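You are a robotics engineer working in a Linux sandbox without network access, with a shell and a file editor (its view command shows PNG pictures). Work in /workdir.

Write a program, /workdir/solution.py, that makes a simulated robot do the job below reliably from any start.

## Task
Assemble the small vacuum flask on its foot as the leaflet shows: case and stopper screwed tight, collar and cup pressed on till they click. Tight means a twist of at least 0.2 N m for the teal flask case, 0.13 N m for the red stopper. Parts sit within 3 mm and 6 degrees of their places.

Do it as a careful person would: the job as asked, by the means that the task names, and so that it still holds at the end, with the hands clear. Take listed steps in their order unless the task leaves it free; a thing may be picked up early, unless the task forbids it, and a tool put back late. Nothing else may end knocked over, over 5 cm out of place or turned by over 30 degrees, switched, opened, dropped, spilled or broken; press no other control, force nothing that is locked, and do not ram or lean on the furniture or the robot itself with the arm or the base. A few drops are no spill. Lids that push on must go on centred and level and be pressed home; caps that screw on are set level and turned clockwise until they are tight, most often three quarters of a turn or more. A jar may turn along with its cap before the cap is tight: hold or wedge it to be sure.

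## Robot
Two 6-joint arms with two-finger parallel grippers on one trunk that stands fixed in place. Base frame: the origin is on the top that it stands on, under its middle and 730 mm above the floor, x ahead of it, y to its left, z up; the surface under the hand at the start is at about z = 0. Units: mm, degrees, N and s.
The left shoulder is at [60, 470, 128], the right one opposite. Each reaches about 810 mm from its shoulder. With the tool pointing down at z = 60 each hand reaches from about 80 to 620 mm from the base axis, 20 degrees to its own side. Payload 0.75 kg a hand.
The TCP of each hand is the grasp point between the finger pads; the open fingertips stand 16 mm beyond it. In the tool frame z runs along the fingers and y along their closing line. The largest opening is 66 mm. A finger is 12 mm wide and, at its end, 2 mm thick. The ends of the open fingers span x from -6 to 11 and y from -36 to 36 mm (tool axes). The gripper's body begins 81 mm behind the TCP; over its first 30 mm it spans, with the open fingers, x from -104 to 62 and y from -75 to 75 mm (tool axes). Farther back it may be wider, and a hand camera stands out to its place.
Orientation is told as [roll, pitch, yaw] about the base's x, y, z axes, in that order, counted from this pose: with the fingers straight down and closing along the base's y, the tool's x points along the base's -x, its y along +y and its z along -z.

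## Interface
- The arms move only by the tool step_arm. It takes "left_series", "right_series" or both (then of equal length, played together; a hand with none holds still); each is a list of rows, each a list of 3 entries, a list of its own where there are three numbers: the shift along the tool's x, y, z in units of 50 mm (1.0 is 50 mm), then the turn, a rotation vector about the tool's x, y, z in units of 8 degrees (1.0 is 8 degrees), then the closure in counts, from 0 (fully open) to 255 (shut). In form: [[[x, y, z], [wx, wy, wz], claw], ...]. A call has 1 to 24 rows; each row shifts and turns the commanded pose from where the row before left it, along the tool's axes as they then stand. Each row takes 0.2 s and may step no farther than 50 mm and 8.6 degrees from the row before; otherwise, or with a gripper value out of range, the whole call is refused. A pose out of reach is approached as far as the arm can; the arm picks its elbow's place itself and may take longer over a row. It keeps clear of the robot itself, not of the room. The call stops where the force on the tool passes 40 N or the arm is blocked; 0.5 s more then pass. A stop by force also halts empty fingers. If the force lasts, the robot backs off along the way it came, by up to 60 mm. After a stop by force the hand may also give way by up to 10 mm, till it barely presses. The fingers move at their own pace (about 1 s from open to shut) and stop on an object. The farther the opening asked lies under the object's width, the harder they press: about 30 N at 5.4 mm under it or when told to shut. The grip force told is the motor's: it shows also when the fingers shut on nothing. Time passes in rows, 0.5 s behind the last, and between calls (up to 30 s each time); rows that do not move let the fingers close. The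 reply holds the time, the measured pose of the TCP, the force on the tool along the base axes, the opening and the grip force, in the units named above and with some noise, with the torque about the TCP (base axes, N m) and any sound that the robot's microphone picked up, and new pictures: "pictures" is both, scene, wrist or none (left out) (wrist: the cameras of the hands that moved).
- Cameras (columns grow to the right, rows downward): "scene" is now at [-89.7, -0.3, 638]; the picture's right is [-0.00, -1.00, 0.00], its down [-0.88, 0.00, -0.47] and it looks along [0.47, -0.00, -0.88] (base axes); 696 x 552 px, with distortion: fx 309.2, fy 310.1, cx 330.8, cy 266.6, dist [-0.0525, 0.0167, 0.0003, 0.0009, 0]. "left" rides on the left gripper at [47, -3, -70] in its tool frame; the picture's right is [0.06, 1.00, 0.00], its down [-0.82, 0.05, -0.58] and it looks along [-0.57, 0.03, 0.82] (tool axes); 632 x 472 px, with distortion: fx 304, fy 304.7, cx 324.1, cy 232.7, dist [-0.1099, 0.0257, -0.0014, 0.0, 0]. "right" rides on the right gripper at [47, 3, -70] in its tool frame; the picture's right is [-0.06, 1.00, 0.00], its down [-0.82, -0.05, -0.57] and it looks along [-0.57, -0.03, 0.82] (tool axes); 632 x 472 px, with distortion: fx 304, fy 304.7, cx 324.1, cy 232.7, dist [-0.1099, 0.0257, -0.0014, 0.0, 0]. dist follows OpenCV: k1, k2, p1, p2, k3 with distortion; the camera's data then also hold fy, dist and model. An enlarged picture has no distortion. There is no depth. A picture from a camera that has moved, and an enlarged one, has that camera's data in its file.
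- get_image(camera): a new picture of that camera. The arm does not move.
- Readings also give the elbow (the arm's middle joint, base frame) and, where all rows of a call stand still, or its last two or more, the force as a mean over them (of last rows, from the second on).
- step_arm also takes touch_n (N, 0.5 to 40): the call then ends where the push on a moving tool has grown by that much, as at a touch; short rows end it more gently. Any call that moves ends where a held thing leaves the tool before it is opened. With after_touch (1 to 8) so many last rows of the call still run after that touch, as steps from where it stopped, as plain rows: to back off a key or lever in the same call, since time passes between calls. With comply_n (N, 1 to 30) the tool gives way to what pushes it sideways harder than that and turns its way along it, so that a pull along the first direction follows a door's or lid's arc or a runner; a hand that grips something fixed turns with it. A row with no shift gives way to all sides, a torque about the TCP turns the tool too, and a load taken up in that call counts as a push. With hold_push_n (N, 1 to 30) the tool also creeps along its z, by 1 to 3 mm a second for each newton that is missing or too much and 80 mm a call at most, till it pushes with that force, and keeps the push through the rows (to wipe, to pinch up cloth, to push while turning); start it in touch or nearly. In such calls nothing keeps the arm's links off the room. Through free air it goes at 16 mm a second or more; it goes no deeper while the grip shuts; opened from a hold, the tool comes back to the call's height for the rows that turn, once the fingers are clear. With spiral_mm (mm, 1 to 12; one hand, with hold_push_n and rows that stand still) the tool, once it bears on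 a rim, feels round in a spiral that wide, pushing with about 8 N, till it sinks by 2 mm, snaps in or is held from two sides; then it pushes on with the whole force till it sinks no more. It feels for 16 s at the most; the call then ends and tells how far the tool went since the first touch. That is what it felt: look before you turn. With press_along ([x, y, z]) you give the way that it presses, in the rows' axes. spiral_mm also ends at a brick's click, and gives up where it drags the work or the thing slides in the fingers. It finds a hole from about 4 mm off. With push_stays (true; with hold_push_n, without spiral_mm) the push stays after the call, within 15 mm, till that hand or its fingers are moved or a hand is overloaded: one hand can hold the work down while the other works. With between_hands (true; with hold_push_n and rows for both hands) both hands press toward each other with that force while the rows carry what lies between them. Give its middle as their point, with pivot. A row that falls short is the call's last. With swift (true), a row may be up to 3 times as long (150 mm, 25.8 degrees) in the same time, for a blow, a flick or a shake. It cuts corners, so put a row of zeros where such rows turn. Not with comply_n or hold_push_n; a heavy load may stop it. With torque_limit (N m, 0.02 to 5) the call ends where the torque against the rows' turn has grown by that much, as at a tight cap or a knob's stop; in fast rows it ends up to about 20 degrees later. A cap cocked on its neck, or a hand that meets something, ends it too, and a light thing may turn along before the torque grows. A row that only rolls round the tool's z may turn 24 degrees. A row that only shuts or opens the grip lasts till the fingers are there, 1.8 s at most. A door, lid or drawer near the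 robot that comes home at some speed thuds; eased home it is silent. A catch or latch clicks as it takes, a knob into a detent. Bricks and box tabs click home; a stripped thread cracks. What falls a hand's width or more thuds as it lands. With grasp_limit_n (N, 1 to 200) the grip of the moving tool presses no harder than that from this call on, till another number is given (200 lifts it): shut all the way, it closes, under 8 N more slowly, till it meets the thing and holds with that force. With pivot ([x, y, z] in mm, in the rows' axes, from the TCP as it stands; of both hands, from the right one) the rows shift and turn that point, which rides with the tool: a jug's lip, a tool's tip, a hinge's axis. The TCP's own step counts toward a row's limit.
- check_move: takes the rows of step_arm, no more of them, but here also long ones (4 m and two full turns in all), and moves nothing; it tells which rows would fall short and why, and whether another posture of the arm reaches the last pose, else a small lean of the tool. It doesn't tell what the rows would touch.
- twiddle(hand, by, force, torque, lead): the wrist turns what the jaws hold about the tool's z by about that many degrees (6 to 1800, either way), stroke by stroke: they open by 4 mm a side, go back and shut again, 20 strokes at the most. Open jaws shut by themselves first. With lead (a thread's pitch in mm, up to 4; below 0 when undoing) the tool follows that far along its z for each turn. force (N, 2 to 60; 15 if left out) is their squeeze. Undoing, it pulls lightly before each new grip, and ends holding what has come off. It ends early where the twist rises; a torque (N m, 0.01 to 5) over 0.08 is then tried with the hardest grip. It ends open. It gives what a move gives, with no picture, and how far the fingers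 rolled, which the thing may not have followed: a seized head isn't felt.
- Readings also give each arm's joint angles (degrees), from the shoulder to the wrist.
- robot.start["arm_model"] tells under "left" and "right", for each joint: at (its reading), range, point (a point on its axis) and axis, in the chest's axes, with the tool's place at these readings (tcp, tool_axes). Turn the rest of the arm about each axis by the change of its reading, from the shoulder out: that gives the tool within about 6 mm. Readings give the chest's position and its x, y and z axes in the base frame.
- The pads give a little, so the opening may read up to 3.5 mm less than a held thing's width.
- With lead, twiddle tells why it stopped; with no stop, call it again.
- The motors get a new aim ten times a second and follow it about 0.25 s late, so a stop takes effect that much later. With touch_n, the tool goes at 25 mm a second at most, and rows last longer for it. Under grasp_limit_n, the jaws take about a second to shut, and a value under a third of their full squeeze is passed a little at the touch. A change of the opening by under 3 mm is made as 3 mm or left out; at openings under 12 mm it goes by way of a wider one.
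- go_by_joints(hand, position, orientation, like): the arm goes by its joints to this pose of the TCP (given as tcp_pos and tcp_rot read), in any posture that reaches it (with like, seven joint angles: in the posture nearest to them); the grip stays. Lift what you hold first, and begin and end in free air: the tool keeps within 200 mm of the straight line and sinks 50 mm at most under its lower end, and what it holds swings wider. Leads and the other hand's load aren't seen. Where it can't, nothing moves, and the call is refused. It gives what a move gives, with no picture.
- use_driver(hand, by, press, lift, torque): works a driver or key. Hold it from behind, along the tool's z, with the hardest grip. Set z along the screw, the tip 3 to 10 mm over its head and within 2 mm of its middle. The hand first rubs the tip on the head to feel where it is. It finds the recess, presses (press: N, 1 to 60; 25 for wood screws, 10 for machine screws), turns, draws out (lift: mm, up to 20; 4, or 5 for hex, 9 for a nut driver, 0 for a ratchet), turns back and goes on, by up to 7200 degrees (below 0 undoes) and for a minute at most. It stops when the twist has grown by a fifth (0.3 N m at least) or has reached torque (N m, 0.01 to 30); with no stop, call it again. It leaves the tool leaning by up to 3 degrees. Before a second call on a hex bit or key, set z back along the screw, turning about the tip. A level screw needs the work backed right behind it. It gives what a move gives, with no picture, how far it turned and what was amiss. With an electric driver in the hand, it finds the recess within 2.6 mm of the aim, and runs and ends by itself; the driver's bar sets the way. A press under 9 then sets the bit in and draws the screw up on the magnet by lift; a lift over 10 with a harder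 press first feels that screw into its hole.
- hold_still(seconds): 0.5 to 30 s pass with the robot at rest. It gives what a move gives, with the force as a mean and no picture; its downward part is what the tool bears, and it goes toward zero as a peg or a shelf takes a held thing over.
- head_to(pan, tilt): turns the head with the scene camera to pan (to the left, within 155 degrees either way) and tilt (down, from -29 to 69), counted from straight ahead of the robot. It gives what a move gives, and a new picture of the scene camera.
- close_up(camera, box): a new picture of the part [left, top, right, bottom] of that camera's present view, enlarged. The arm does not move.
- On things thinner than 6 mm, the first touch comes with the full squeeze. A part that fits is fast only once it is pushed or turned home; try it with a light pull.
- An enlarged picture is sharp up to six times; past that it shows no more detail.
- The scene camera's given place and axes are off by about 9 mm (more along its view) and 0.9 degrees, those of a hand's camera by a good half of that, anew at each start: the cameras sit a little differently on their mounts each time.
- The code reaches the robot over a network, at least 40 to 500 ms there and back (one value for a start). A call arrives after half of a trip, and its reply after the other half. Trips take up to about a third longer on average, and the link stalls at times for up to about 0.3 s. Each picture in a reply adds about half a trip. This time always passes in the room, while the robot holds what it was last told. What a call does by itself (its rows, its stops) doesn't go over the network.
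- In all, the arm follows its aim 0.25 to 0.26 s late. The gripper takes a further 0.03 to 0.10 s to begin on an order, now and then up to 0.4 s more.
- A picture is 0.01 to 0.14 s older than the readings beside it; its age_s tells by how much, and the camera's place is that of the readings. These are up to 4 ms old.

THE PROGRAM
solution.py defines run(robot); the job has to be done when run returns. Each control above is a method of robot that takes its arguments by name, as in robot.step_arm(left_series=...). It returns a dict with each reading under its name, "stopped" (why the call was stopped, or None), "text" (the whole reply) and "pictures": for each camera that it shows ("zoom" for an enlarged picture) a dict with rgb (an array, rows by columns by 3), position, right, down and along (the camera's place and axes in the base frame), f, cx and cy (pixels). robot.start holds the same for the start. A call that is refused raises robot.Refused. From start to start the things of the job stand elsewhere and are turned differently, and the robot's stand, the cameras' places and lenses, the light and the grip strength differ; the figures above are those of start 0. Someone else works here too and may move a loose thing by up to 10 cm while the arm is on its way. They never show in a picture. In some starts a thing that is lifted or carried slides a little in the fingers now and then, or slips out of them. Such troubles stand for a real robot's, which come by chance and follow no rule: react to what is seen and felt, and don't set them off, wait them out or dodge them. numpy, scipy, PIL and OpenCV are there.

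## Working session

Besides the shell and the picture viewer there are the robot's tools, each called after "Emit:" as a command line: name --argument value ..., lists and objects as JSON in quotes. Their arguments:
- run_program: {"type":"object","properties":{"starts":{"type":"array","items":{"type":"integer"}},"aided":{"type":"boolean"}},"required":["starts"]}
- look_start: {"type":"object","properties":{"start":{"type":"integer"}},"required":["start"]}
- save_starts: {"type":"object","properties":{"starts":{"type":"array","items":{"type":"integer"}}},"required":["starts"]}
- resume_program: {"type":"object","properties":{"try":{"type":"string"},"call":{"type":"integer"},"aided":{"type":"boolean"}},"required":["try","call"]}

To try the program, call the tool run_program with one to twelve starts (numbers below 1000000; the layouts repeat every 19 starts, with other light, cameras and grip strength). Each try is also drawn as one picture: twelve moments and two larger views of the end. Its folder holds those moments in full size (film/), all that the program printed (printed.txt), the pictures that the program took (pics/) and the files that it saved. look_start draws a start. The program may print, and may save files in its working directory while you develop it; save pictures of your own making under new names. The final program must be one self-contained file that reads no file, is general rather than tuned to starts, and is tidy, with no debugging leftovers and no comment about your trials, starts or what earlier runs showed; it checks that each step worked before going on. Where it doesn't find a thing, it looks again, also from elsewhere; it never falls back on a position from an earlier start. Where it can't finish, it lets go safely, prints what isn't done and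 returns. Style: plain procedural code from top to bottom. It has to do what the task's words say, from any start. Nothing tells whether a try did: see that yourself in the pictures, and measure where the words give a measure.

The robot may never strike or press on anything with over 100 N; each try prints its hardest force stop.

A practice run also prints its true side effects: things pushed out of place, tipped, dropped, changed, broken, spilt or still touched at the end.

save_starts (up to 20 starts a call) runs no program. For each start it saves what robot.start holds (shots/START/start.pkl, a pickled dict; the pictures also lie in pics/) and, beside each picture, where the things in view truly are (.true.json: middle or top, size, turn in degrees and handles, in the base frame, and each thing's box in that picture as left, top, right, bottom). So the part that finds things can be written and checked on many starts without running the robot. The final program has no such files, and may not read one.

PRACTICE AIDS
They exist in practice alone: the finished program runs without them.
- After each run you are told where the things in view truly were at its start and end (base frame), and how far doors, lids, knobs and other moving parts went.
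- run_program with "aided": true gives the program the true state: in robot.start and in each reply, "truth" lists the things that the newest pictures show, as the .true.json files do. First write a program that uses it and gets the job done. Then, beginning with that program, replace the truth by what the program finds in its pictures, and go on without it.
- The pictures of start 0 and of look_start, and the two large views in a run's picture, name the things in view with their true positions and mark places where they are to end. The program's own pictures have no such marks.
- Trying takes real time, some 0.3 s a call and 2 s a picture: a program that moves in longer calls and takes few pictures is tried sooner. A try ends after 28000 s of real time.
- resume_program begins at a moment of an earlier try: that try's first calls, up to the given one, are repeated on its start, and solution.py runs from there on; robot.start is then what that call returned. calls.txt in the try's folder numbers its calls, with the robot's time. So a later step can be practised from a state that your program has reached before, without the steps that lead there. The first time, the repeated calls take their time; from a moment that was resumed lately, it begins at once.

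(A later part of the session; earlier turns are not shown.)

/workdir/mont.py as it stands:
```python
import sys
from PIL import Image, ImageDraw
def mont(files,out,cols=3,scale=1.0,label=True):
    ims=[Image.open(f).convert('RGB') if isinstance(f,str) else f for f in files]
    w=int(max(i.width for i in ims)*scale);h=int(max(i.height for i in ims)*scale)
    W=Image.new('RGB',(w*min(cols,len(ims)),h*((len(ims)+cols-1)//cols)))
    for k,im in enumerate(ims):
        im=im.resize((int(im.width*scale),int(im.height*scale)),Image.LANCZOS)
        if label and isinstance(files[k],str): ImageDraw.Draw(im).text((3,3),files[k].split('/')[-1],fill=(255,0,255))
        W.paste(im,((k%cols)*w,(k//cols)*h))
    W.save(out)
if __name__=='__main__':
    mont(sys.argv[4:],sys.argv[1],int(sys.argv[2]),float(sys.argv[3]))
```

```bash
cd /workdir; cat src/50_motion.py src/60_plan.py
```

```text
# ---------------------------------------------------------------- moving

def require(condition, trouble):
    """Break off the present attempt where something has not worked."""
    if not condition:
        raise RuntimeError(trouble)


def act(job, control, **arguments):
    """Call one of the robot's controls, take in its readings and see that nothing was lost."""
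    reply = getattr(job.robot, control)(**arguments)
    take_readings(job, reply)
    job.heard += reply.get("heard") or ""
    for hand in HANDS:
        part = load_of(job, hand)
        shut = job.opening[hand] < job.held_width - 5
        if part and (shut or "left the tool" in str(reply["stopped"])):
            lose(job, part)
            job.aim[hand] = None
            raise RuntimeError(f"the {part} slipped out of the fingers")
    return reply


def photograph(job, hand):
    still = {hand + "_series": [[[0, 0, 0], [0, 0, 0], job.claw[hand]]]}
    reply = act(job, "step_arm", pictures="wrist", **still)
    return prepared(reply["pictures"][hand], hand + " camera")


def enlarged(job, camera, box):
    return job.robot.close_up(camera=camera, box=[int(edge) for edge in box])["pictures"]["zoom"]


def joint_lag(hand, joints):
    """How far the joints sag from their aim, and how far friction holds them to either side."""
    loads = joint_loads(hand, joints)
    return (loads * [0, 0.63, 0.35, 0.5, 0.5, 0],
            np.array([0.13, 0.05, 0.05, 0.2, 0.22, 0.22]) + abs(loads) * [0, 0.42, 0.33, 0, 0, 0])


def take_aim(job, hand):
    """Give the arm a known aim again, just where it stands."""
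    joints = job.joints[hand] - joint_lag(hand, job.joints[hand])[0]
    tool = link_poses(hand, joints)[6]
    with warnings.catch_warnings():
        warnings.simplefilter("ignore")
        turn = Rotation.from_matrix((tool @ inv(DOWN))[:3, :3]).as_euler("xyz", degrees=True)
    act(job, "go_by_joints", hand=hand, position=tool[:3, 3].tolist(), orientation=turn.tolist(),
        like=np.insert(joints, 2, 0).tolist())
    job.aim[hand] = tool


def send_rows(job, hand, steps, **options):
    """Send shifts and turns of the aim."""
    for first in range(0, len(steps), 24):
        chunk = steps[first:first + 24]
        rows = [[(step[:3] / 50).tolist(), (step[3:] / 8).tolist(), job.claw[hand]] for step in chunk]
        reply = act(job, "step_arm", **{hand + "_series": rows}, **options)
        feeling = "hold_push_n" in options or "torque_limit" in options
        if reply["stopped"] or feeling:
            job.aim[hand] = None
        require(feeling or not reply["stopped"], f"the {hand} arm was stopped: {reply['stopped']}")
        if job.aim[hand] is not None:
            for step in chunk:
                job.aim[hand] = nudged(job.aim[hand], step)


def follow(job, hand, path):
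    """Lead the joints through these readings, aiming off by their sag and friction."""
    joints = job.joints[hand]
    sag, friction = joint_lag(hand, joints)
    aim = job.aim[hand]
    if aim is None:
        aim = link_poses(hand, joints - sag)[6]
    ahead = joints_for(hand, aim) - joints + sag
    pull = np.clip(ahead / friction, -1, 1)
    rest = ahead - pull * friction
    steps = []
    for target in path:
        pull = np.clip(pull + (target - joints) / 0.15, -1, 1)
        rest = rest * np.exp(-norm(target - joints) / 40)
        joints = target
        sag, friction = joint_lag(hand, joints)
        new_aim = link_poses(hand, joints - sag + pull * friction + rest)[6]
        whole = gap(aim, new_aim)
        count = int(max(norm(whole[:3]) / 40, norm(whole[3:]) / 8.3)) + 1
        between = [nudged(aim, whole * k / count) for k in range(count + 1)]
        steps += [gap(a, b) for a, b in zip(between, between[1:])]
        aim = new_aim
    send_rows(job, hand, steps)


def slide_to(job, hand, goal, pace=10):
    """Move the tool in a straight line, by so many mm a row."""
    start = where(job, hand)
    whole = gap(start, goal)
    count = int(max(norm(whole[:3]) / pace, norm(whole[3:]) / 6)) + 1
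    follow(job, hand, [reading_for(job, hand, nudged(start, whole * (k + 1) / count))
                       for k in range(count)])


def settle(job, hand, goal, point=(0, 0, 0), within=1.5):
    """Bring the tool to a pose, till a point that rides with it is there or it bears on something."""
    for _ in range(6):
        slide_to(job, hand, goal)
        miss = apply(goal, point) - apply(where(job, hand), point)
        if norm(miss) < within or miss[2] < 0 and push(job, hand) > 7:
            break


def centre(job, hand, point, target, within):
    """Bring a point of the tool over a target by the wrist alone, whose joints stick least."""
    for _ in range(12):
        joints, place = job.joints[hand], apply(where(job, hand), point)
        miss = (target - place)[:2]
        if norm(miss) < within:
            break
        wrist = np.eye(6)[3:]
        slope = np.array([apply(tool_at(job, hand, joints + turn), point) - place for turn in wrist])
        turns = slope[:, :2] @ np.linalg.solve(slope[:, :2].T @ slope[:, :2] + np.eye(2), miss)
        follow(job, hand, [joints + turns @ wrist])


def push(job, hand):
    """How hard the tool is pushed upward."""
    return job.reply[hand + "_ft_force"][2]


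def sink(job, hand, depth):
    """Move straight down from where the tool is, so that no joint turns back."""
    slide_to(job, hand, lifted(where(job, hand), -depth), 6)


def joint_path(hand, start, goal, pace):
    """Evenly spaced joint readings from one posture to another."""
    tools = [link_poses(hand, joints)[6] for joints in np.linspace(start, goal, 7)]
    steps = [gap(a, b) for a, b in zip(tools, tools[1:])]
    count = int(6 * max(max(norm(s[:3]) / pace, norm(s[3:]) / 7.5) for s in steps)) + 1
    return list(np.linspace(start, goal, count + 1)[1:])


def set_jaws(job, hand, opening, **options):
    job.claw[hand] = int(np.clip(255 * (1 - opening / 66), 0, 255))
    send_rows(job, hand, [np.zeros(6)] * 2, **options)


# ---------------------------------------------------------------- keeping clear

@lru_cache(maxsize=None)
def hand_points(opening):
    """Points on the gripper's faces in the tool frame, and which are on the fingers' ends."""
    sections = np.vstack([np.linspace(a, b, 3, endpoint=False) for a, b in zip(FINGER, FINGER[1:])])
    points = [(x, side * (opening / 2 + y), z) for z, x0, x1, thick in sections
              for x in (x0, (x0 + x1) / 2, x1) for y in (0, thick) for side in (-1, 1)]
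    for low, high in PALM:
        grid = product(*(np.linspace(a, b, int((b - a) / 22) + 2) for a, b in zip(low, high)))
        points += [point for point in grid if ((point == low) | (point == high)).any()]
    return np.array(points), np.array(points)[:, 2] > -60


def cylinder(start, end, radius):
    axis = np.subtract(end, start)
    pose = frame(start)
    pose[:3, :3] = Rotation.align_vectors([axis], [(0, 0, 1)])[0].as_matrix()
    return inv(pose), radius, norm(axis)


def other_hand(hand):
    return HANDS[hand == "left"]


def surroundings(job, hand, touched=()):
    """What a hand has to keep clear of, mostly as cylinders; its finger ends may meet `touched`."""
    other = other_hand(hand)
    elbow, wrist = (link[:3, 3] for link in link_poses(other, job.joints[other])[2:4])
    solids = [(*cylinder(*piece), np.inf, False) for piece in (*TRUNK, (elbow, wrist, 45))]
    blocks = [(inv(where(job, other)), hand_boxes(job.opening[other]))]
    load = np.zeros((0, 3))
    for name in PROFILE:
        if name in job.pose and job.parent[name] == hand:
            load = apply(job.pose[name], hull_points(name))
        elif name in job.pose:
            pose = where(job, name)
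            solids.append((inv(pose), RADIUS[name], HEIGHT[name], np.inf, name in touched))
            if name == "foot":
                solids.append((inv(pose), 46, 15, np.inf, False))
                blocks.append((inv(pose), PLATE[:1]))
            if name == "case":
                top = middle(name, pose)[2] + (47 if abs(pose[2, 2]) > 0.9 else 25)
                solids.append((inv(pose @ frame((0, 0, 52))), 53, 80, top, name in touched))
    into, radius, length, top, allowed = map(np.array, zip(*solids))
    return SimpleNamespace(into=into, radius=radius[:, None], length=length[:, None],
                           top=top[:, None], allowed=allowed, blocks=blocks, load=load,
                           leaflet=job.leaflet, opening=round(job.opening[hand]))


def clearance(hand, joints, room):
    """The least distance of an arm and its load from the surroundings."""
    links = link_poses(hand, joints)
    local, ends = hand_points(room.opening)
    forearm = apply(links[2], [(x, 0, 0) for x in range(0, 301, 50)])
    points = np.r_[apply(links[6], np.r_[local, room.load]), forearm]
    ends = np.r_[ends, np.ones(len(room.load), bool), np.zeros(len(forearm), bool)]
    x, y, z = (room.into[:, :3, :3] @ points.T + room.into[:, :3, 3:]).transpose(1, 0, 2)
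    beside, beyond = np.sqrt(x * x + y * y) - room.radius, abs(z - room.length / 2) - room.length / 2
    away = np.maximum(np.maximum(beside, beyond), points[:, 2] - room.top)
    away[np.ix_(room.allowed, ends)] = np.inf
    away = np.minimum(away.min(0), points[:, 2] + 2 * ends)
    for into, boxes in room.blocks:
        local = apply(into, points).T
        outside = np.maximum(boxes[:, 0, :, None] - local, local - boxes[:, 1, :, None])
        away = np.minimum(away, outside.max(1).min(0))
    if room.leaflet is not None:
        x, y, z = apply(inv(room.leaflet), points).T
        _, half, high = LEAFLET[2]
        away = np.minimum(away, np.max([0.34 * z - 0.94 * x, abs(y) - half, z - high], 0))
    away[-len(forearm):] -= 35
    return away.min()


def awkwardness(job, hand, tool, room, least=3):
    """How unfit a pose of the tool is: near to things or joint limits. Infinite if impossible."""
    joints = joints_for(hand, tool)
    if (joints < JOINT_LOW - 5).any() or (joints > JOINT_HIGH + 5).any():
        return np.inf
    reading = reading_for(job, hand, tool)
    spare = np.minimum(reading - JOINT_LOW, JOINT_HIGH - reading)
    if spare.min() < 0:
        return np.inf
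    free = clearance(hand, joints, room)
    if free < least:
        return np.inf
    return (3 * np.exp(-free / 8) + np.exp(-spare / [3, 5, 10, 10, 12, 8]).sum()
            + (abs(joints[3]) + abs(joints[5])) / 600)


def travel(job, hand, tool):
    """Bring the tool to a pose through free air, by the shortest of a few ways that is clear."""
    if job.aim[hand] is None:
        take_aim(job, hand)
    room = surroundings(job, hand)
    start, goal = job.joints[hand], reading_for(job, hand, tool)
    stations = [start, goal]
    for pose, up, back in product((where(job, hand), tool), (50, 120, 200, 280), (0, 100, 200)):
        home = (SHOULDER[hand] + [100, 0, 0] - pose[:3, 3]) * [1, 1, 0]
        joints = reading_for(job, hand, frame(home / norm(home) * back + [0, 0, up]) @ pose)
        if (joints > JOINT_LOW).all() and (joints < JOINT_HIGH).all():
            stations.append(joints)
    places = [link_poses(hand, joints)[6][:3, 3] for joints in stations]

    def free(joints):
        return clearance(hand, joints + joint_errors(hand, joints, job.errors[hand]), room)

    at_ends = [free(start), free(goal)]

    @lru_cache(maxsize=None)
    def lack(a, b):
        worst = 0
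        for joints in joint_path(hand, stations[a], stations[b], 30):
            place = link_poses(hand, joints)[6][:3, 3]
            wanted = min(30, *(at_ends[k] - 3 + 0.15 * norm(place - places[k]) for k in (0, 1)))
            worst = max(worst, wanted - free(joints))
            if worst > 15:
                break
        return worst

    vias = range(2, len(stations))
    ways = [(0, 1)] + [(0, a, 1) for a in vias] + [(0, a, b, 1) for a in vias for b in vias if a < b]
    ways.sort(key=lambda way: sum(norm(places[a] - places[b]) + 30 for a, b in zip(way, way[1:])))
    for allowed in (0, 10):
        for way in ways:
            if all(lack(a, b) <= allowed for a, b in zip(way, way[1:])):
                follow(job, hand, [joints for a, b in zip(way, way[1:])
                                   for joints in joint_path(hand, stations[a], stations[b], 35)])
                return
    raise RuntimeError(f"no way is clear for the {hand} arm")


def park(job, hand):
    """Raise a hand in front of its own shoulder, out of the scene camera's way."""
    tool = frame((250, SHOULDER[hand][1], 280)) @ DOWN
    if norm(gap(where(job, hand), tool)) > 15:
        travel(job, hand, tool)


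# ---------------------------------------------------------------- choosing grasps

# Where a part may be taken, best first: the height of the pads on it, the lowest that the
# fingertips may reach, the width between the pads, and how far beside the axis they close.
# The seal would squash, so it is taken by its wall.
HOLDS = {"cushion": [(15, 12, 40, 0)], "ring": [(6, 2, 51, 0)],
         "seal": [(9.5, 3.5, 9, 14.5), (9.5, 3.5, 9, -14.5)],
         "collar": [(19, 12.5, 49, 0)], "stopper": [(22, 14.5, 37, 0)], "cup": [(33, 18, 59, 0)],
         "liner": [(105, 0, 47, 0), (116, 0, 47, 0), (88, 0, 47, 0), (141, 130, 29.5, 0)],
         "case": [(142, 0, 59, 0), (167, 158, 45, 0)]}
SQUEEZE = {"cushion": 4, "liner": 25, "ring": 10, "seal": 10, "case": 200, "collar": 15,
           "stopper": 15, "cup": 15}
# The heights at which a part is taken across its whole width, just to shift it or turn it over.
WAISTS = {"cushion": (6, 13), "liner": (40, 70, 105), "ring": (3, 7), "seal": (3, 7),
          "case": (35, 142), "collar": (14, 18), "stopper": (17, 23), "cup": (20, 33)}
ON_EDGE = (70, 75, 80, 90)
PAD = np.array([3.3, 0, 16])


def new_grasp(part, point, tilt, beyond, **rest):
    """A grasp with the fingertips so far beyond a point of the part; its tool is in that frame."""
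    tool = frame(point) @ leaning(tilt) @ frame((0, 0, beyond) - PAD)
    return SimpleNamespace(part=part, tool=tool, tilt=tilt, **rest)


def placing_grasps(part):
    """The grasps with which a part can be put into its seat."""
    tilts = (10, 0, 20, -20, 30, -30, 40, -40, 50, -50)
    if part in LONG:
        tilts = (-70, -50, -60, -80, -90, -100, -30, 0, 60, 70, 80, 90)
    for (rank, hold), tight, tilt in product(enumerate(HOLDS[part]), (0, 1), tilts):
        height, lowest, width, beside = hold
        drop, lean = np.cos(np.radians(tilt)), abs(np.sin(np.radians(tilt)))
        beyond = min(6 if tight else 14, (height - lowest - 5 * lean) / max(drop, 0.1))
        yield new_grasp(part, (0, beside, height), tilt, beyond, width=width, squeeze=SQUEEZE[part],
                        opening=min(66, round(width) + (10 if tight else 18)),
                        back=90 if part in LONG else HEIGHT[part] - lowest + 35,
                        cost=abs(tilt - tilts[0]) / (25 if part == "cup" else 60) + 0.7 * rank + 1.5 * tight)


def shifting_grasps(part):
    """Grasps from any side, for a part that has to be laid out anew."""
    width = 2 * RADIUS[part]
    for height, beyond, tilt in product(WAISTS[part], (10, 5, 2), range(-180, 180, 5)):
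        yield new_grasp(part, (0, 0, height), tilt, beyond, width=width,
                        squeeze=3 if part in SOFT else SQUEEZE[part],
                        opening=min(66, round(width) + 16), back=35 + width / 2 + beyond,
                        cost=3 / beyond)


def on_stack(job, part, pose):
    return norm((pose - seat_of(job, part))[:2, 3]) < 15 and pose[2, 3] > 12


def rise(job, part, pose):
    """How far a part has to be lifted from a pose to be free."""
    if on_stack(job, part, pose):
        return max(10, seat_of(job, part)[2, 3] + SEAT[part][3] + 15 - pose[2, 3])
    return 35


def room_at(job, hand, part, pose):
    """The surroundings of an empty hand that works on a part in this pose."""
    trial = imagined(job)
    put(trial, part, None, pose, np.zeros(6))
    stack = ["foot", *job.done] if on_stack(job, part, pose) else []
    return surroundings(trial, hand, [part, *stack])


def best_turn(job, hand, pose, grip, room, back, up):
    """The least awkward turn of a grip about a part's axis, with room to draw back and to lift."""
    best = np.inf, None
    for turn in range(0, 360, 10):
        tool = spun(pose, turn) @ grip
        cost = 4 * abs(tool[2, 1]) if tool[2, 3] > 100 or tool[2, 2] < -0.3 else np.inf
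        if cost < best[0]:
            cost += awkwardness(job, hand, tool, room) / 2
        if cost < best[0]:
            cost += sum(awkwardness(job, hand, other, room)
                        for other in (backed(hand, tool, back), lifted(tool, up))) / 2
        if cost < best[0]:
            best = cost, turn
    return best


def ways_to_reach(job, part, grasps, up, hands=HANDS):
    """Those of the grasps that reach a part where it rests, with hand and turn; the best first."""
    pose, ways = where(job, part), []
    rooms = {hand: room_at(job, hand, part, pose) for hand in hands}
    for grasp, hand in product(grasps, hands):
        rooms[hand].opening = grasp.opening
        cost, turn = best_turn(job, hand, pose, grasp.tool, rooms[hand], grasp.back, up)
        if turn is not None:
            cost += sum((part, hand) == (name, used) and abs(tilt - grasp.tilt) < 15
                        for name, used, tilt in job.failed)
            ways.append(SimpleNamespace(**dict(vars(grasp), hand=hand, turn=turn,
                                               cost=grasp.cost + cost)))
    return sorted(ways, key=lambda grasp: grasp.cost)


def best_way(job, part, ways, goal):
    """The one of these grasps by which a part is best set down at the goal, if any."""
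    rooms = {hand: room_at(job, hand, part, goal) for hand in HANDS}
    best, up = (np.inf, None), rise(job, part, goal)
    for grasp in ways:
        if grasp.cost < best[0]:
            rooms[grasp.hand].opening = grasp.opening
            cost, _ = best_turn(job, grasp.hand, goal, grasp.tool, rooms[grasp.hand], 45, up)
            if grasp.cost + cost < best[0]:
                best = grasp.cost + cost, grasp
    return best[1]


def way_to_seat(job, part):
    """The best grasp that takes a part from where it rests straight to its seat, if any."""
    pose = where(job, part)
    if part in LONG or tilt_of(pose) < 30:
        ways = ways_to_reach(job, part, placing_grasps(part), rise(job, part, pose))
        return best_way(job, part, ways, seat_of(job, part))
    return None


def spare_places(job, part, tilt):
    """Poses in which a part can be set down with room around it, those in easy reach first."""
    others = [apply(where(job, name), solid_points(name))
              for name in PROFILE if name in job.pose and name != part]
    others = np.vstack(others + [apply(where(job, "foot"), list(product(*PLATE[0].T)))])
    side = np.sign(where(job, part)[1, 3])
    spots = sorted(product(range(160, 401, 40), range(-440, 441, 40), [0]),
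                   key=lambda spot: norm(np.subtract(spot, (300, 240 * side, 0))))
    rest, points = on_table(part, tilt), solid_points(part)
    for spot, turn in product(spots, range(0, 360, 45) if tilt else [0]):
        pose = frame(spot, (0, 0, turn)) @ rest
        if norm(apply(pose, points)[:, None, :2] - others[:, :2], axis=2).min() > 45:
            yield pose


def clears_table(grasp, pose):
    """Whether the hand stays over the table when it holds a part in this pose."""
    points, ends = hand_points(grasp.opening)
    return any((apply(spun(pose, turn) @ grasp.tool, points)[:, 2] + 2 * ends).min() > 3
               for turn in (0, 90, 180, 270))


def way_to_table(job, part):
    """A grasp and a pose on the table that bring a part nearer to its seat.

    What lies upside down can't be righted in one go: it is first set on its edge.
    """
    pose, usual = where(job, part), RESTS[part][0]
    ways = ways_to_reach(job, part, shifting_grasps(part), rise(job, part, pose))
    require(ways, f"neither hand can take the {part} where it lies")
    for tilt in (usual, *(tilt for tilt in ON_EDGE if tilt < tilt_of(pose) - 30), tilt_of(pose)):
        rest = lifted(on_table(part, tilt), -1)
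        fitting = [grasp for grasp in ways if clears_table(grasp, rest)][:20]
        for place in islice(spare_places(job, part, tilt), 40 if fitting else 0):
            grasp = best_way(job, part, fitting, place)
            trial = imagined(job)
            put(trial, part, None, place, np.zeros(6))
            if grasp and (tilt != usual or way_to_seat(trial, part)):
                return grasp, place
    raise RuntimeError(f"the {part} can't be brought to its seat from how it lies")


def from_above(job, part, depth, opening, tilts):
    """A grasp down a part's axis, with the fingertips this far below its top."""
    grasps = [new_grasp(part, (-PAD[0], 0, HEIGHT[part] - depth), tilt, 0, opening=opening, back=45,
                        cost=abs(tilt) / max(tilts)) for tilt in tilts]
    ways = ways_to_reach(job, part, grasps, 0)
    require(ways, f"neither hand reaches the {part} from above")
    return ways[0]


def from_beside(job, hand, part, height):
    """A grasp that holds a part of the stack and leaves the room above it to the other hand."""
    grasps = [new_grasp(part, (0, 0, height), tilt, 8, opening=66, back=55, cost=abs(tilt + 90) / 30)
              for tilt in (-100, -90, -80, -70)]
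    ways = ways_to_reach(job, part, grasps, 0, [hand])
    require(ways, f"the {hand} hand does not reach the {part} from beside")
    return ways[0]
```

```bash
cd /workdir; cat src/70_look.py src/80_steps.py
```

```text
# ---------------------------------------------------------------- looking

def find_fingers(job, hand):
    """Learn how the camera sits on a hand from where it sees the open fingers."""
    job.lens[hand] = prepared(job.robot.start["pictures"][hand], hand + " camera")
    measure(job, job.lens[hand], hand)


def aim_head(job):
    """Turn the scene camera to the table, and divide its view of the work area in four."""
    picture = act(job, "head_to", pan=0, tilt=63)["pictures"]["scene"]
    put(job, "scene camera", None, camera_pose(picture), [7, 7, 10, 1, 1, 1])
    job.lens["scene"] = picture
    pixels = project(picture, apply(inv(camera_pose(picture)), table_grid(40)))
    pixels = np.clip(pixels, 0, np.array(picture["rgb"].shape[1::-1]) - 1)
    low, size = pixels.min(0), np.ptp(pixels, axis=0)
    job.tiles = [np.r_[low + size * corner, low + size * np.add(corner, 0.52)]
                 for corner in product((0, 0.48), repeat=2)]


def overview(job, focus=750):
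    """One sharp picture of the work area, put together from enlarged parts."""
    tiles = [enlarged(job, "scene", box) for box in job.tiles]
    spans = [(np.array([(0, 0), tile["rgb"].shape[1::-1]]) - [tile["cx"], tile["cy"]]) / tile["f"]
             for tile in tiles]
    low, high = np.min(spans, (0, 1)) * focus, np.max(spans, (0, 1)) * focus
    width, height = (high - low).astype(int)
    rgb = np.zeros((height, width, 3), np.uint8)
    for tile in tiles:
        k = focus / tile["f"]
        shift = np.array([(k, 0, -low[0] - k * tile["cx"]), (0, k, -low[1] - k * tile["cy"])])
        cv2.warpAffine(tile["rgb"], shift, (width, height), rgb, borderMode=cv2.BORDER_TRANSPARENT)
    return prepared(dict(rgb=rgb, f=focus, cx=-low[0], cy=-low[1]), "scene camera")


def look_closer(job, part):
    """Make sure which way up a fallen part lies, in a much enlarged picture."""
    lens = job.lens["scene"]
    centre = project(lens, apply(inv(where(job, "scene camera")), middle(part, where(job, part))))
    centre = np.clip(centre, 80, np.array(lens["rgb"].shape[1::-1]) - 81)
    picture = enlarged(job, "scene", np.r_[centre - 80, centre + 80])
    search(job, prepared(picture, "scene camera"), [part])


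def stacked(job):
    """The parts that are on the stack, whether made fast or not, from the top down."""
    return [part for part in PARTS[::-1] if job.parent.get(part) in ("foot", *PARTS)]


def locate(job, picture):
    """Find the things whose place is not known or has changed."""
    wanted = [name for name in COLOUR if name not in job.pose]
    for part in PARTS:
        if part in job.pose and job.parent[part] is None:
            loosen(job, part, [2, 2, 0, 0, 0, 2], frame(middle(part, where(job, part))))
            if not measure(job, picture, part):
                wanted.append(part)
    search(job, picture, wanted)
    for part in wanted:
        if part in job.upset and part in job.pose:
            look_closer(job, part)
        elif part in job.upset and part == PARTS[len(job.done)]:
            put_in_seat(job, part, SEAT[part][2])
            inside = apply(where(job, part), solid_points(part))
            if sample(job, picture, of_colour(tints(job, picture), part), inside).mean() < 0.5:
                forget(job, part)


def survey(job):
    """See from the head where the loose things are, and whether the stack still stands."""
    picture = overview(job)
    locate(job, picture)
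    stack = stacked(job)
    for part in stack:
        fast = part in job.done and "case" in job.done
        if fast or track(job, picture, part, [2, 2, 2, 2, 2, 0]) or seen_closely(job, part):
            break
        print(f"The {part} has left its place.")
        lose(job, part)
    if stacked(job) != stack:
        locate(job, picture)


def observe(job, hand, names):
    """Take a picture with a hand's camera and measure these things. Gives those it showed."""
    picture = photograph(job, hand)
    seen = []
    for name in names:
        if job.parent[name] == hand:
            found = track(job, picture, name, [3, 1, 3, 3, 8, 3], frame(PAD / 2))
        elif name == "foot":
            found = measure(job, picture, name)
        else:
            found = track(job, picture, name, [3, 3, 0.5, 1, 1, 2], frame(middle(name, where(job, name))))
        if found:
            seen.append(name)
    return seen


def viewing(point, tilt, heading, distance):
    """The pose of a tool whose camera sees the point between the fingers from this far."""
    return frame(point) @ leaning(tilt, heading) @ frame((0.375 * distance - 47, 0, 70 - 0.927 * distance))


def views_of(job, hand, point, distance):
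    """The poses from which a hand can view a point with room to spare, the easiest first."""
    room = surroundings(job, hand)
    tools = [viewing(point, tilt, heading, distance)
             for tilt in (20, -10, -35, -65) for heading in range(0, 360, 20)]
    costs = np.array([awkwardness(job, hand, tool, room, 30) for tool in tools])
    return [tools[i] for i in costs.argsort() if costs[i] < np.inf]


def seen_closely(job, name):
    """Whether a hand's camera shows a thing where it is believed to be."""
    for hand in HANDS:
        for tool in views_of(job, hand, apply(where(job, name), (0, 0, HEIGHT[name])), 170)[:1]:
            travel(job, hand, tool)
            seen = observe(job, hand, [name])
            park(job, hand)
            if seen:
                return True
    return False


def hunt(job, name):
    """Search the table with the hands' cameras for a thing that the head does not see."""
    for x, y in product((400, 250, 80), (0, 200, -200, 400, -400)):
        hand = HANDS[y < 0 or y == 0 and x == 250]
        for tool in views_of(job, hand, (x, y, 0), 380)[:1]:
            set_jaws(job, hand, 66)
            travel(job, hand, tool)
            search(job, photograph(job, hand), [name])
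            park(job, hand)
        if name in job.pose:
            return
    raise RuntimeError(f"the {name} is nowhere to be seen")


def calibrate(job, hand):
    """Learn an arm's errors by viewing the plate from postures that differ much."""
    visited, seen = [], []

    def novelty(tool):
        joints = reading_for(job, hand, tool)
        return min([norm((joints - other) * [3, 3, 3, 1, 1, 0.5]) for other in visited], default=0)

    doubt_arm(job, hand)
    for distance in (330, 200, 200, 200, 200, 200):
        views = views_of(job, hand, middle("foot", where(job, "foot")), distance)
        if views:
            travel(job, hand, max(views, key=novelty))
            seen += observe(job, hand, ["foot"])
            visited.append(job.joints[hand])
    park(job, hand)
    require(len(seen) > 3, f"the {hand} camera did not make out the plate")
    job.calibrated.append(hand)


def showing(job, hand, tool, name):
    """How much of a thing's upper end the hand's camera would see from a pose of the tool."""
    viewer = hand + " camera"
    trial = copy(job)
    trial.joints = {**job.joints, hand: reading_for(job, hand, tool)}
    points, _ = visible_edges(trial, viewer, name)
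    points = points[points[:, 2] > HEIGHT[name] - 25]
    pose = inv(where(trial, viewer)) @ where(trial, name)
    return in_picture(job.lens[hand], pose, points, 15).sum()


def peek(job, hand, tool, name):
    """Go to a pose near this one from which the camera sees a thing past the hand's load."""
    room = surroundings(job, hand)
    best = 0, None
    for shift in product(range(-90, 91, 30), range(-90, 91, 30), (15, 40, 70)):
        view = frame(shift) @ tool
        worth = np.exp(-norm(shift) / 150)
        if worth * 250 > best[0] and awkwardness(job, hand, view, room, 8) < np.inf:
            worth *= showing(job, hand, view, name)
            if worth > best[0]:
                best = worth, view
    if best[1] is not None:
        travel(job, hand, best[1])


# ---------------------------------------------------------------- taking and placing

def approach(job, grasp):
    """Bring the open fingers round a part, looking at it twice on the way."""
    hand, part = grasp.hand, grasp.part

    def tool():
        return spun(where(job, part), grasp.turn) @ grasp.tool

    def look():
        if not observe(job, hand, [part]):
            job.failed.append((part, hand, grasp.tilt))
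            if not on_stack(job, part, where(job, part)):
                forget(job, part)
            raise RuntimeError(f"the {part} is not where it was")

    set_jaws(job, hand, grasp.opening)
    travel(job, hand, backed(hand, tool(), grasp.back))
    loosen(job, part, [2, 2, 0, 0, 0, 1], frame(middle(part, where(job, part))))
    look()
    settle(job, hand, backed(hand, tool(), max(grasp.back - 22, 15)), within=2.5)
    look()
    slide_to(job, hand, lifted(tool(), 1.5))
    settle(job, hand, tool(), within=1.2)


def pick(job, grasp):
    """Take a part from where it rests and lift it."""
    hand, part = grasp.hand, grasp.part
    approach(job, grasp)
    set_jaws(job, hand, 0, grasp_limit_n=grasp.squeeze)
    job.held_width = job.opening[hand]
    require(0.7 * grasp.width < job.held_width < grasp.width + 3, f"the fingers missed the {part}")
    up = rise(job, part, where(job, part))
    held = inv(where(job, hand)) @ spun(where(job, part), grasp.turn)
    held[1, 3] -= apply(held, grasp.tool[:3, 3])[1]
    put(job, part, hand, held, [0.5, 0.5, 0.4, 1, 1, 1.5], frame(PAD / 2))
    observe(job, hand, [part])
    slide_to(job, hand, lifted(where(job, hand), up))
    require(observe(job, hand, [part]), f"the {part} sits badly in the fingers")


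def release(job, hand, opening):
    """Let go of what a hand holds, and draw the fingers back from it."""
    part = load_of(job, hand)
    if part:
        put(job, part, None, where(job, part), [1, 1, 1, 1.5, 1.5, 0.1])
    set_jaws(job, hand, opening)
    slide_to(job, hand, backed(hand, where(job, hand), 45))


def turn_at(job, grasp, goal):
    """The turn about its axis with which the held part is best set down at a goal, if any."""
    room = room_at(job, grasp.hand, grasp.part, goal)
    room.opening = grasp.opening
    return best_turn(job, grasp.hand, goal, inv(job.pose[grasp.part]), room, 45,
                     rise(job, grasp.part, goal))[1]


def lower(job, hand, part, goal, height, within):
    """Lower a held part to this height over a goal, or till it bears. Gives the height left."""

    def left():
        return where(job, part)[2, 3] - goal[2, 3]

    stalls = 0
    for _ in range(30):
        if left() < height + 0.7 or stalls == 2 or push(job, hand) > 9:
            break
        if not stalls and left() > SEAT[part][2] + 3:
            centre(job, hand, job.pose[part][:3, 3], goal[:3, 3], within)
        before = left()
        sink(job, hand, np.clip((before - height) / 4, np.clip(before - height, 1.5, 3), 12))
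        stalls = stalls + 1 if before - left() < 1 and push(job, hand) > 2.5 else 0
    return left()


def lay_out(job, grasp, *wished):
    """Set a held part down on the table: as wished, or else as well as the hand can."""
    hand, part = grasp.hand, grasp.part
    others = (islice(spare_places(job, part, tilt), 40) for tilt in (RESTS[part][0], *ON_EDGE, 180))
    for place in chain(wished, *others):
        turn = turn_at(job, grasp, place)
        if turn is not None:
            tool = spun(place, turn) @ inv(job.pose[part])
            travel(job, hand, lifted(tool, 30))
            observe(job, hand, [part])
            lower(job, hand, part, place, 0, 10)
            release(job, hand, grasp.opening)
            park(job, hand)
            lose(job, part)
            return
    raise RuntimeError(f"there is no place to put the {part} down")


def insert(job, grasp):
    """Bring a held part into its seat and let go of it."""
    hand, part = grasp.hand, grasp.part
    _, _, loose, free = SEAT[part]
    turn = turn_at(job, grasp, seat_of(job, part))
    require(turn is not None, f"the {part} can't be brought to its seat as it is held")

    def tool(height):
        return lifted(spun(seat_of(job, part), turn) @ inv(job.pose[part]), height)

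    def look():
        seen = observe(job, hand, [part, "foot", *job.done[-2:]])
        require(part in seen, f"the {part} sits badly in the fingers")
        return seen

    def down(height, within):
        return lower(job, hand, part, seat_of(job, part), height, within)

    top = ["foot", *job.done][-1]
    for _ in range(3):
        peek(job, hand, tool(free + 5), top)
        require({"foot", *job.done[-2:]} & set(look()), f"the {top} is not where it was")
        travel(job, hand, tool(free + 20))
        settle(job, hand, tool(free + 13), job.pose[part][:3, 3], 2.5)
        down(free + 5, 1.2)
        look()
        if tilt_of(where(job, part)) > 2.5:
            settle(job, hand, tool(free + 8), job.pose[part][:3, 3], 2.5)
        down(free + 1.5, 0.8)
        centre(job, hand, job.pose[part][:3, 3], seat_of(job, part)[:3, 3], 1 if part in LONG else 0.5)
        if part == "case" and down(110, 1.5) < 115:
            look()
            slide_to(job, hand, tool(25), 8)
            look()
        if down(loose - 1, 1.2) < loose + 5.5:
            release(job, hand, grasp.opening)
            inspect(job, hand, part, loose)
            return
        slide_to(job, hand, lifted(where(job, hand), rise(job, part, where(job, part))))
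    raise RuntimeError(f"the {part} does not go into its seat")


def is_seated(job, part, height):
    """Whether a part is level, centred and no higher than this over its seat."""
    pose = where(job, part)
    x, y, z = (pose - seat_of(job, part))[:3, 3]
    return np.hypot(x, y) < 2.5 and z < height + 2.8 and tilt_of(pose) < 4.5


def inspect(job, hand, part, height):
    """See that a part which was let go of rests in its seat, at about this height."""
    picture = photograph(job, hand)
    measure(job, picture, "foot")
    put_in_seat(job, part, height)
    if not track(job, picture, part, [3, 3, 4, 8, 8, 0], frame(middle(part, where(job, part)))):
        require(seen_closely(job, part), f"the {part} is not in its seat")
    require(is_seated(job, part, height), f"the {part} sits askew")


# ---------------------------------------------------------------- making fast

# For the screwed parts: how deep the fingers reach down them, the jaws' opening, their
# squeeze, and the twist (N m) to end at.
SCREWED = {"case": (11, 62, 28, 0.3), "stopper": (9, 50, 22, 0.22)}
# For the pressed parts: the opening at which both fingertips stand on them.
PRESSED = {"collar": 36, "cup": 20}


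def turn_down(job, hand, rows, pace, torque):
    """Turn what the fingers hold clockwise under a light push. True where the twist ended it."""
    for _ in range(0, rows, 20):
        steps = [np.array([0, 0, 0, 0, 0, pace])] * 20
        send_rows(job, hand, steps, hold_push_n=3, torque_limit=torque)
        if job.reply["stopped"]:
            return "torque" in job.reply["stopped"]
    return False


def hold_collar(job, hand):
    """Grip the collar from the side, as it would turn along with the stopper."""
    approach(job, from_beside(job, hand, "collar", 11))
    set_jaws(job, hand, 0, grasp_limit_n=20)
    require(job.opening[hand] > 40, "the fingers missed the collar")


def tighten(job, part):
    """Screw a part down, stroke by stroke, till its twist stops the wrist even in a slow turn."""
    depth, opening, squeeze, torque = SCREWED[part]
    grasp = from_above(job, part, depth, opening, (0, 1.5, 3))
    hand, helper = grasp.hand, other_hand(grasp.hand)
    if part == "stopper":
        hold_collar(job, helper)
    approach(job, grasp)
    for _ in range(8):
        joints = job.joints[hand]
        wound = np.r_[joints[:5], -160 * JOINT_SIGN[hand][5]]
        follow(job, hand, joint_path(hand, joints, wound, 35))
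        loosen(job, part, [0.5, 0.5, 3, 0.3, 0.3, 0])
        observe(job, hand, ["foot", part])
        tool = spun(where(job, part), grasp.turn) @ grasp.tool
        rolled = inv(tool) @ where(job, hand)
        settle(job, hand, spun(tool, np.degrees(np.arctan2(rolled[1, 0], rolled[0, 0]))), within=1.2)
        set_jaws(job, hand, 0, grasp_limit_n=squeeze)
        require(job.opening[hand] > opening - 25, f"the fingers missed the {part}")
        tight = turn_down(job, hand, 60, 5, torque) and turn_down(job, hand, 20, 1, torque)
        take_aim(job, hand)
        set_jaws(job, hand, opening)
        if tight:
            break
    release(job, hand, opening)
    if part == "stopper":
        release(job, helper, 66)
    require(tight, f"the {part} does not get tight")
    inspect(job, hand, part, 0)


def press_home(job, part):
    """Press on a part with both fingertips, harder and harder, till it clicks."""
    grasp = from_above(job, part, -4, PRESSED[part], (0, 10, -10, 20, -20))
    hand = grasp.hand
    approach(job, grasp)
    downward = (-where(job, hand)[2, :3]).tolist()
    for force in (8, 16, 23, 30):
        send_rows(job, hand, [np.zeros(6)] * 10, hold_push_n=force, press_along=downward)
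        if "snap" in job.heard:
            break
    take_aim(job, hand)
    slide_to(job, hand, backed(hand, where(job, hand), 12))
    release(job, hand, 60)
    require("snap" in job.heard, f"the {part} did not click")
    inspect(job, hand, part, 0)


# ---------------------------------------------------------------- the job

def mount(job, part):
    """Take one step toward having a part home on the stack, and note it when it is."""
    if not is_seated(job, part, SEAT[part][2]):
        job.grasp, job.heard = way_to_seat(job, part), ""
        if job.grasp is None:
            job.grasp, place = way_to_table(job, part)
            pick(job, job.grasp)
            lay_out(job, job.grasp, place)
            return
        pick(job, job.grasp)
        insert(job, job.grasp)
        park(job, job.grasp.hand)
    elif not seen_closely(job, part):
        lose(job, part)
        raise RuntimeError(f"the {part} is not in its seat")
    if part in SCREWED:
        tighten(job, part)
    if part in PRESSED:
        press_home(job, part)
    job.done.append(part)


def clear_hands(job):
    """Put down what is held, open what is shut, and take both hands out of the way."""
    for hand in HANDS:
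        part = load_of(job, hand)
        if part:
            pose = where(job, part)
            if on_stack(job, part, pose):
                slide_to(job, hand, lifted(where(job, hand), rise(job, part, pose)))
            lay_out(job, job.grasp)
        elif job.claw[hand] == 255 and job.opening[hand] > 3:
            release(job, hand, job.opening[hand] + 12)
        park(job, hand)


def run(robot):
    job = new_job(robot)
    for hand in HANDS:
        find_fingers(job, hand)
    aim_head(job)
    troubles = 0
    for _ in range(40):
        try:
            clear_hands(job)
            if troubles > 12:
                break
            survey(job)
            if len(job.done) == len(PARTS):
                print("The flask is assembled.")
                return
            if "foot" not in job.pose:
                hunt(job, "foot")
            for hand in HANDS:
                if hand not in job.calibrated:
                    calibrate(job, hand)
            part = PARTS[len(job.done)]
            if part not in job.pose:
                hunt(job, part)
            mount(job, part)
        except Exception as trouble:
            print(f"Trouble: {trouble}.")
            troubles += 1
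    print("Not done: " + ", ".join(PARTS[len(job.done):]) + ".")
```

```bash
cd /workdir; cat devtools.py; cat /tmp/h1.py; cat /tmp/v.sh /tmp/rp.py /tmp/ed.py
```

```text
# ======== development only
import pickle,time as _time
np.set_printoptions(precision=2,suppress=True,linewidth=200)
TRUE={'cushion':'black liner cushion','liner':'silvered glass liner','ring':'orange shoulder ring','seal':'white mouth seal','case':'teal flask case','collar':'cream pouring collar','stopper':'red stopper','cup':'cream cup','foot':'flask foot'}
def say(*a):
    with open('dev.txt','a') as f: print(*a,file=f)
def truth_of(reply,name):
    t=reply.get('truth') or []
    if isinstance(t,dict): t=t.get('things',t)
    for x in t:
        if x['name']==TRUE.get(name,name): return x
def overlay(job,picture,name,fit,tag):
    im=cv2.resize(picture['rgb'],None,fx=2,fy=2,interpolation=cv2.INTER_CUBIC)
    poses={o:where(job,o) for o in (*HANDS,*job.pose)}
    for pose,col in((poses[name],(255,0,255)),(fit.pose,(0,255,0))):
        poses[name]=pose;P,T=visible_edges(job,picture['viewer'],name,poses)
        for u in project(picture,apply(inv(poses[picture['viewer']])@pose,P)):
            if abs(u).max()<5000: cv2.circle(im,(int(round(u[0]*2+.5)),int(round(u[1]*2+.5))),1,col,-1)
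    if not picture['viewer'].startswith('scene'): im=np.ascontiguousarray(im[::-1,::-1])
    cv2.putText(im,tag,(10,30),0,.9,(255,255,0),2);return im
def state_of(job):
    d={k:v for k,v in vars(job).items() if k not in('robot','reply')}
    d['lens']={h:{k:v for k,v in p.items() if k not in('rgb','smooth','ridges')} for h,p in d.get('lens',{}).items()};return d
_measure=measure;_match=match;LOUD=[0];COUNT=[0];CALLS=[0]
def match(job,picture,name):
    fit=_match(job,picture,name)
    if not LOUD[0] or picture['viewer'].startswith('scene') and picture['f']==750: return fit
    COUNT[0]+=1
    tag=f"{COUNT[0]:03d}@{CALLS[0]} {picture['viewer'][:5]} {name} share {fit.share:.2f} n {fit.count} surprise {fit.surprise:.1f}"
    t=truth_of(job.reply,name);tr=''
    if t and name in HEIGHT: tr=f"est-true {middle(name,fit.pose)-t['centre']} tilt {angle(fit.pose[:3,2],(0,0,1)):.1f}/{t['tilt']}"
    if fit.count==0: return fit
    say('   ',tag,'step',fit.step,'sd',np.sqrt((fit.slope@job.cover@fit.slope.T).diagonal()[:3]),tr)
    if SAVE:
        cv2.imwrite(f'm{COUNT[0]:03d}_{name}.jpg',overlay(job,picture,name,fit,tag)[...,::-1],[cv2.IMWRITE_JPEG_QUALITY,80])
        pickle.dump((name,{k:v for k,v in picture.items() if k not in('smooth','ridges')},state_of(job),fit.pose,job.reply.get('truth')),open(f'm{COUNT[0]:03d}_{name}.pkl','wb'))
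    return fit
SAVE=True
def measure(job,picture,name):
    LOUD[0]=1;r=_measure(job,picture,name);LOUD[0]=0;return r
def held_at(job,h):
    for n in PARTS:
        if job.parent.get(n)==h and 'foot' in job.pose and norm(where(job,n)[:2,3]-where(job,'foot')[:2,3])<15 and SEAT[n][0] in job.pose:
            return f"seat+{(where(job,n)-seat_of(job,n))[:3,3].round(1)} {angle(where(job,n)[:3,2],(0,0,1)):.1f}deg"
    return where(job,h)[:3,3].round(1)
_act=act;_enl=enlarged
def enlarged(job,camera,box):
    CALLS[0]+=1;return _enl(job,camera,box)
def act(job,control,**k):
    try: r=_act(job,control,**k)
    except job.robot.Refused as e:
        say('REFUSED',control,e);raise
    except RuntimeError:
        CALLS[0]+=1;say('LOST',CALLS[0],job.reply['stopped'],job.reply.get('heard'),[(h,where(job,h)[:3,3].round(),job.opening[h]) for h in HANDS]);raise
    CALLS[0]+=1
    if 'pictures' not in k or r['stopped']:
        h=k.get('hand') or ('left' if 'left_series' in k else 'right')
        opts={a:(len(b) if a.endswith('series') else b) for a,b in k.items() if a not in('position','orientation','like','hand')}
        extra=[l for l in r['text'].split('\n') if not l.startswith(('left_','right_','time_s','chest','head pan','left joints allow','right joints allow')) and l.strip()]
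        say(f"  #{CALLS[0]} {r['time_s']:.1f}s {control} {h[0]} {opts} at {held_at(job,h)} F {r[h+'_ft_force']} open {r[h+'_opening']} grip {r[h+'_grip_force']}",r['stopped'] or '',' | '.join(extra)[:400])
    return r
def brief(r):
    if isinstance(r,SimpleNamespace): return ' '.join(f'{k}={v:.1f}' if isinstance(v,float) else f'{k}={v}' for k,v in vars(r).items() if k!='tool')
    if isinstance(r,tuple): return [brief(x) for x in r]
    if isinstance(r,np.ndarray) and r.shape==(4,4): return f'{r[:3,3].round()} axis {r[:3,2].round(2)}'
    return r
def _traced(name):
    f=globals()[name]
    def g(job,*a,**k):
        say(f'> {name}',*[x for x in a if isinstance(x,(str,int,float,list))]);t=_time.process_time()
        r=f(job,*a,**k)
        say(f'< {name}',brief(r),f'cpu {_time.process_time()-t:.1f}')
        if name in SNAP: pickle.dump(state_of(job),open(f'state{CALLS[0]:03d}.pkl','wb'))
        return r
    globals()[name]=g
SNAP=('survey',)
for _n in('survey','calibrate','way_to_seat','way_to_table','from_above','from_beside','hold_collar','look_closer','pick','tighten','press_home','mount','lower','lay_out','insert','inspect','hunt','seen_closely'):
    if _n in globals(): _traced(_n)
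def resumed(robot):
    import base64,zlib
    job=SimpleNamespace(**pickle.loads(zlib.decompress(base64.b64decode(STATE))),robot=robot,reply=robot.start);CALLS[0]=STATE_CALL
    return job
def tr(job,hand,part):
    r=job.reply;t=[truth_of(r,n) for n in(part,'foot')]
    say('     j6',job.joints[hand][5].round(1),'tcp',where(job,hand)[:3,3].round(1),'tilt',angle(where(job,hand)[:3,2],(0,0,-1)).round(1),'F',r[hand+'_ft_force'],'T',r[hand+'_torque'],[(x['centre'],x['yaw'],x['tilt']) for x in t if x],r['stopped'] or '')

_print=print
def say(*a):
    with open('dev.txt','a') as f: _print(*a,file=f)
def print(*a):
    say('!!',*a);_print(f'#{CALLS[0]}',*a)
    import sys,traceback
    if sys.exc_info()[0] not in(None,RuntimeError): _print(traceback.format_exc()[-900:])
_is_seated=is_seated
def is_seated(job,part,height):
    r=_is_seated(job,part,height);t=truth_of(job.reply,part)
    if on_stack(job,part,where(job,part)): say('SEATED',part,height,r,(where(job,part)-seat_of(job,part))[:3,3].round(1),round(angle(where(job,part)[:3,2],(0,0,1)),1),t and (t['centre'],t['tilt']))
    return r

_seat_of=seat_of
def seat_of(job,part):
    return _seat_of(job,part) if SEAT[part][0] in job.done or part=='cushion' else lifted(where(job,'foot'),150)
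_search=search
def search(job,picture,names):
    if set(names)&set(job.upset):
        pickle.dump((names,{k:v for k,v in picture.items() if k not in('smooth','ridges')},state_of(job),None,job.reply.get('truth')),open(f's{CALLS[0]:03d}.pkl','wb'))
    _search(job,picture,names)
def run(robot):
    job = new_job(robot)
    for hand in HANDS: find_fingers(job, hand)
    aim_head(job);clear_hands(job);survey(job)
    for hand in HANDS: calibrate(job, hand)
    def state(part):
        r=act(job,'head_to',pan=0,tilt=63);t=truth_of(r,part);survey(job)
        print('STATE',part,'true',t and (t['centre'],t['tilt']),'est',part in job.pose and (middle(part,where(job,part)).round(),round(tilt_of(where(job,part)))))
        return tilt_of(where(job,part))
    def tip(part):
        pose=where(job,part);ways=ways_to_reach(job,part,shifting_grasps(part),35)
        for tilt in (180,110,105,100,90,80):
            near=[g for g in ways if clears_table(g,lifted(on_table(part,tilt),-1))]
            for place in islice(spare_places(job,part,tilt),16 if near else 0):
                g=best_way(job,part,near[:30],place)
                if g: say('TIP',brief(g),brief(place));return g,place
    names=[p for p in PARTS if p not in LONG]
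    for part in names:
        try:
            tilt=0
            for _ in range(2):
                if tilt>170: break
                job.grasp,place=tip(part);pick(job,job.grasp);lay_out(job,job.grasp,place);tilt=state(part)
            for _ in range(3):
                if tilt<20: break
                job.grasp,place=way_to_table(job,part);pick(job,job.grasp);lay_out(job,job.grasp,place);tilt=state(part)
        except Exception as e:
            print('Trouble',part,repr(e))
            try: clear_hands(job);survey(job)
            except Exception as e: print('Trouble',repr(e))
#!/bin/sh
# v.sh run from-pattern [n]
awk -v p="$2" 'index($0,p){f=1} f' /workdir/runs/$1/dev.txt | head -${3:-80} | sed "s/step_arm //; s/'\(left\|right\)_series': //; s/ step \[[^]]*\] sd \[[^]]*\]//; s/  */ /g" | cut -c1-${4:-190}
import sys,glob,pickle; sys.path.insert(0,'/workdir')
import core
from core import *
from mont import mont
from PIL import Image
np.set_printoptions(precision=2,suppress=True,linewidth=200)
exec(open('/workdir/devtools.py').read().split('_match=match')[0])
def loadm(f):
    name,pic,state,pose,truth=pickle.load(open(f,'rb'))
    job=SimpleNamespace(**state,robot=None,reply={'truth':truth})
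    return name,prepared(pic,pic['viewer']),job,pose
def crop(job,pic,name,fit,tag='',size=440):
    im=overlay(job,pic,name,fit,'');c=project(pic,apply(inv(where(job,pic['viewer']))@fit.pose,(0,0,HEIGHT.get(name,0)/2)))*2
    if not pic['viewer'].startswith('scene'): c=np.array(im.shape[1::-1])-c
    im=Image.fromarray(im).crop(tuple(np.r_[c-size/2,c+size/2].astype(int)))
    from PIL import ImageDraw;ImageDraw.Draw(im).text((3,3),tag,fill=(255,255,0));return im
def sub(f,a,b,n=1):
    s=open('/workdir/src/'+f).read(); assert s.count(a)>=1,(f,a); assert n!=1 or s.count(a)==1,(f,a,s.count(a)); open('/workdir/src/'+f,'w').write(s.replace(a,b))
def between(f,a,b,new):
    s=open('/workdir/src/'+f).read(); i=s.index(a); j=s.index(b,i) if b else len(s); open('/workdir/src/'+f,'w').write(s[:i]+new+s[j:])
```

```bash
cd /workdir; cat runs/030_start5/printed.txt | cut -c1-200; grep -n "seal" runs/030_start5/dev.txt | grep -v "scene" | head -30 | cut -c1-260; /tmp/v.sh 030_start5 "#228" 20 220
```

```text
#75 STATE cushion true ([275.0, 245.0, 19.0], 90) est (array([278., 245.,  20.]), 90)
#106 STATE cushion true ([281.0, 239.0, 10.0], 180) est (array([283., 239.,  10.]), 180)
#135 STATE cushion true ([280.0, 248.0, 19.0], 90) est (array([281., 248.,  20.]), 90)
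#164 STATE cushion true ([277.0, 242.0, 10.0], 0) est (array([280., 243.,  10.]), 0)
#196 STATE ring true ([246.0, -310.0, 7.0], 180) est (array([ 243., -310.,    7.]), 180)
#229 STATE ring true ([309.0, -319.0, 7.0], 0) est (array([ 305., -319.,    6.]), 0)
#237 Trouble seal RuntimeError('the fingers missed the seal')
#275 STATE collar true ([202.0, -211.0, 11.0], 180) est (array([ 199., -212.,   10.]), 180)
#308 STATE collar true ([206.0, -235.0, 24.0], 87) est False
#308 Trouble collar KeyError('collar')
Traceback (most recent call last):
  File "solution.py", line 1938, in run
    job.grasp,place=way_to_table(job,part);pick(job,job.grasp);lay_out(job,job.grasp,place);tilt=state(part)
                                                                                                 ~~~~~^^^^^^
  File "solution.py", line 1921, in state
    return tilt_of(where(job,part))
                   ~~~~~^^^^^^^^^^
  File "solution.py", line 329, in where
    return where(job, job.parent[name], change) @ nudged(job.pose[name], own)
                      ~~~~~~~~~~^^^^^^
KeyError: 'collar'

#336 STATE stopper true ([171.0, -333.0, 15.0], 180) est (array([ 167., -332.,   15.]), 180)
#362 STATE stopper true ([184.0, -323.0, 17.0], 64) est (array([ 182., -323.,   17.]), 63)
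#394 STATE stopper true ([404.0, -278.0, 15.0], 0) est (array([ 402., -280.,   14.]), 0)
#425 STATE cup true ([321.0, -200.0, 29.0], 180) est (array([ 319., -201.,   29.]), 180)
#459 STATE cup true ([322.0, -189.0, 32.0], 104) est (array([ 321., -192.,   32.]), 108)
#489 STATE cup true ([324.0, -198.0, 29.0], 0) est (array([ 323., -200.,   29.]), 0)
281:TIP part=seal tilt=55 width=38 squeeze=3 opening=54 back=56.0 cost=3.1 hand=left turn=270 [355. 240.  20.] axis [ 0.98  0.   -0.17]
285:    045@232 left  seal share 0.74 n 247 surprise 0.8 step [-1.41 -1.28  0.11 -0.03  0.01  0.05] sd [2.29 2.29 0.8 ] est-true [ 0.21 -2.38 -0.39] tilt 0.0/0
287:    046@234 left  seal share 0.81 n 243 surprise 0.8 step [ 0.15  0.17 -0.02 -0.05  0.04 -0.03] sd [0.22 0.84 0.33] est-true [ 0.67 -1.93 -0.51] tilt 0.0/0
291:!! Trouble seal RuntimeError('the fingers missed the seal')
```

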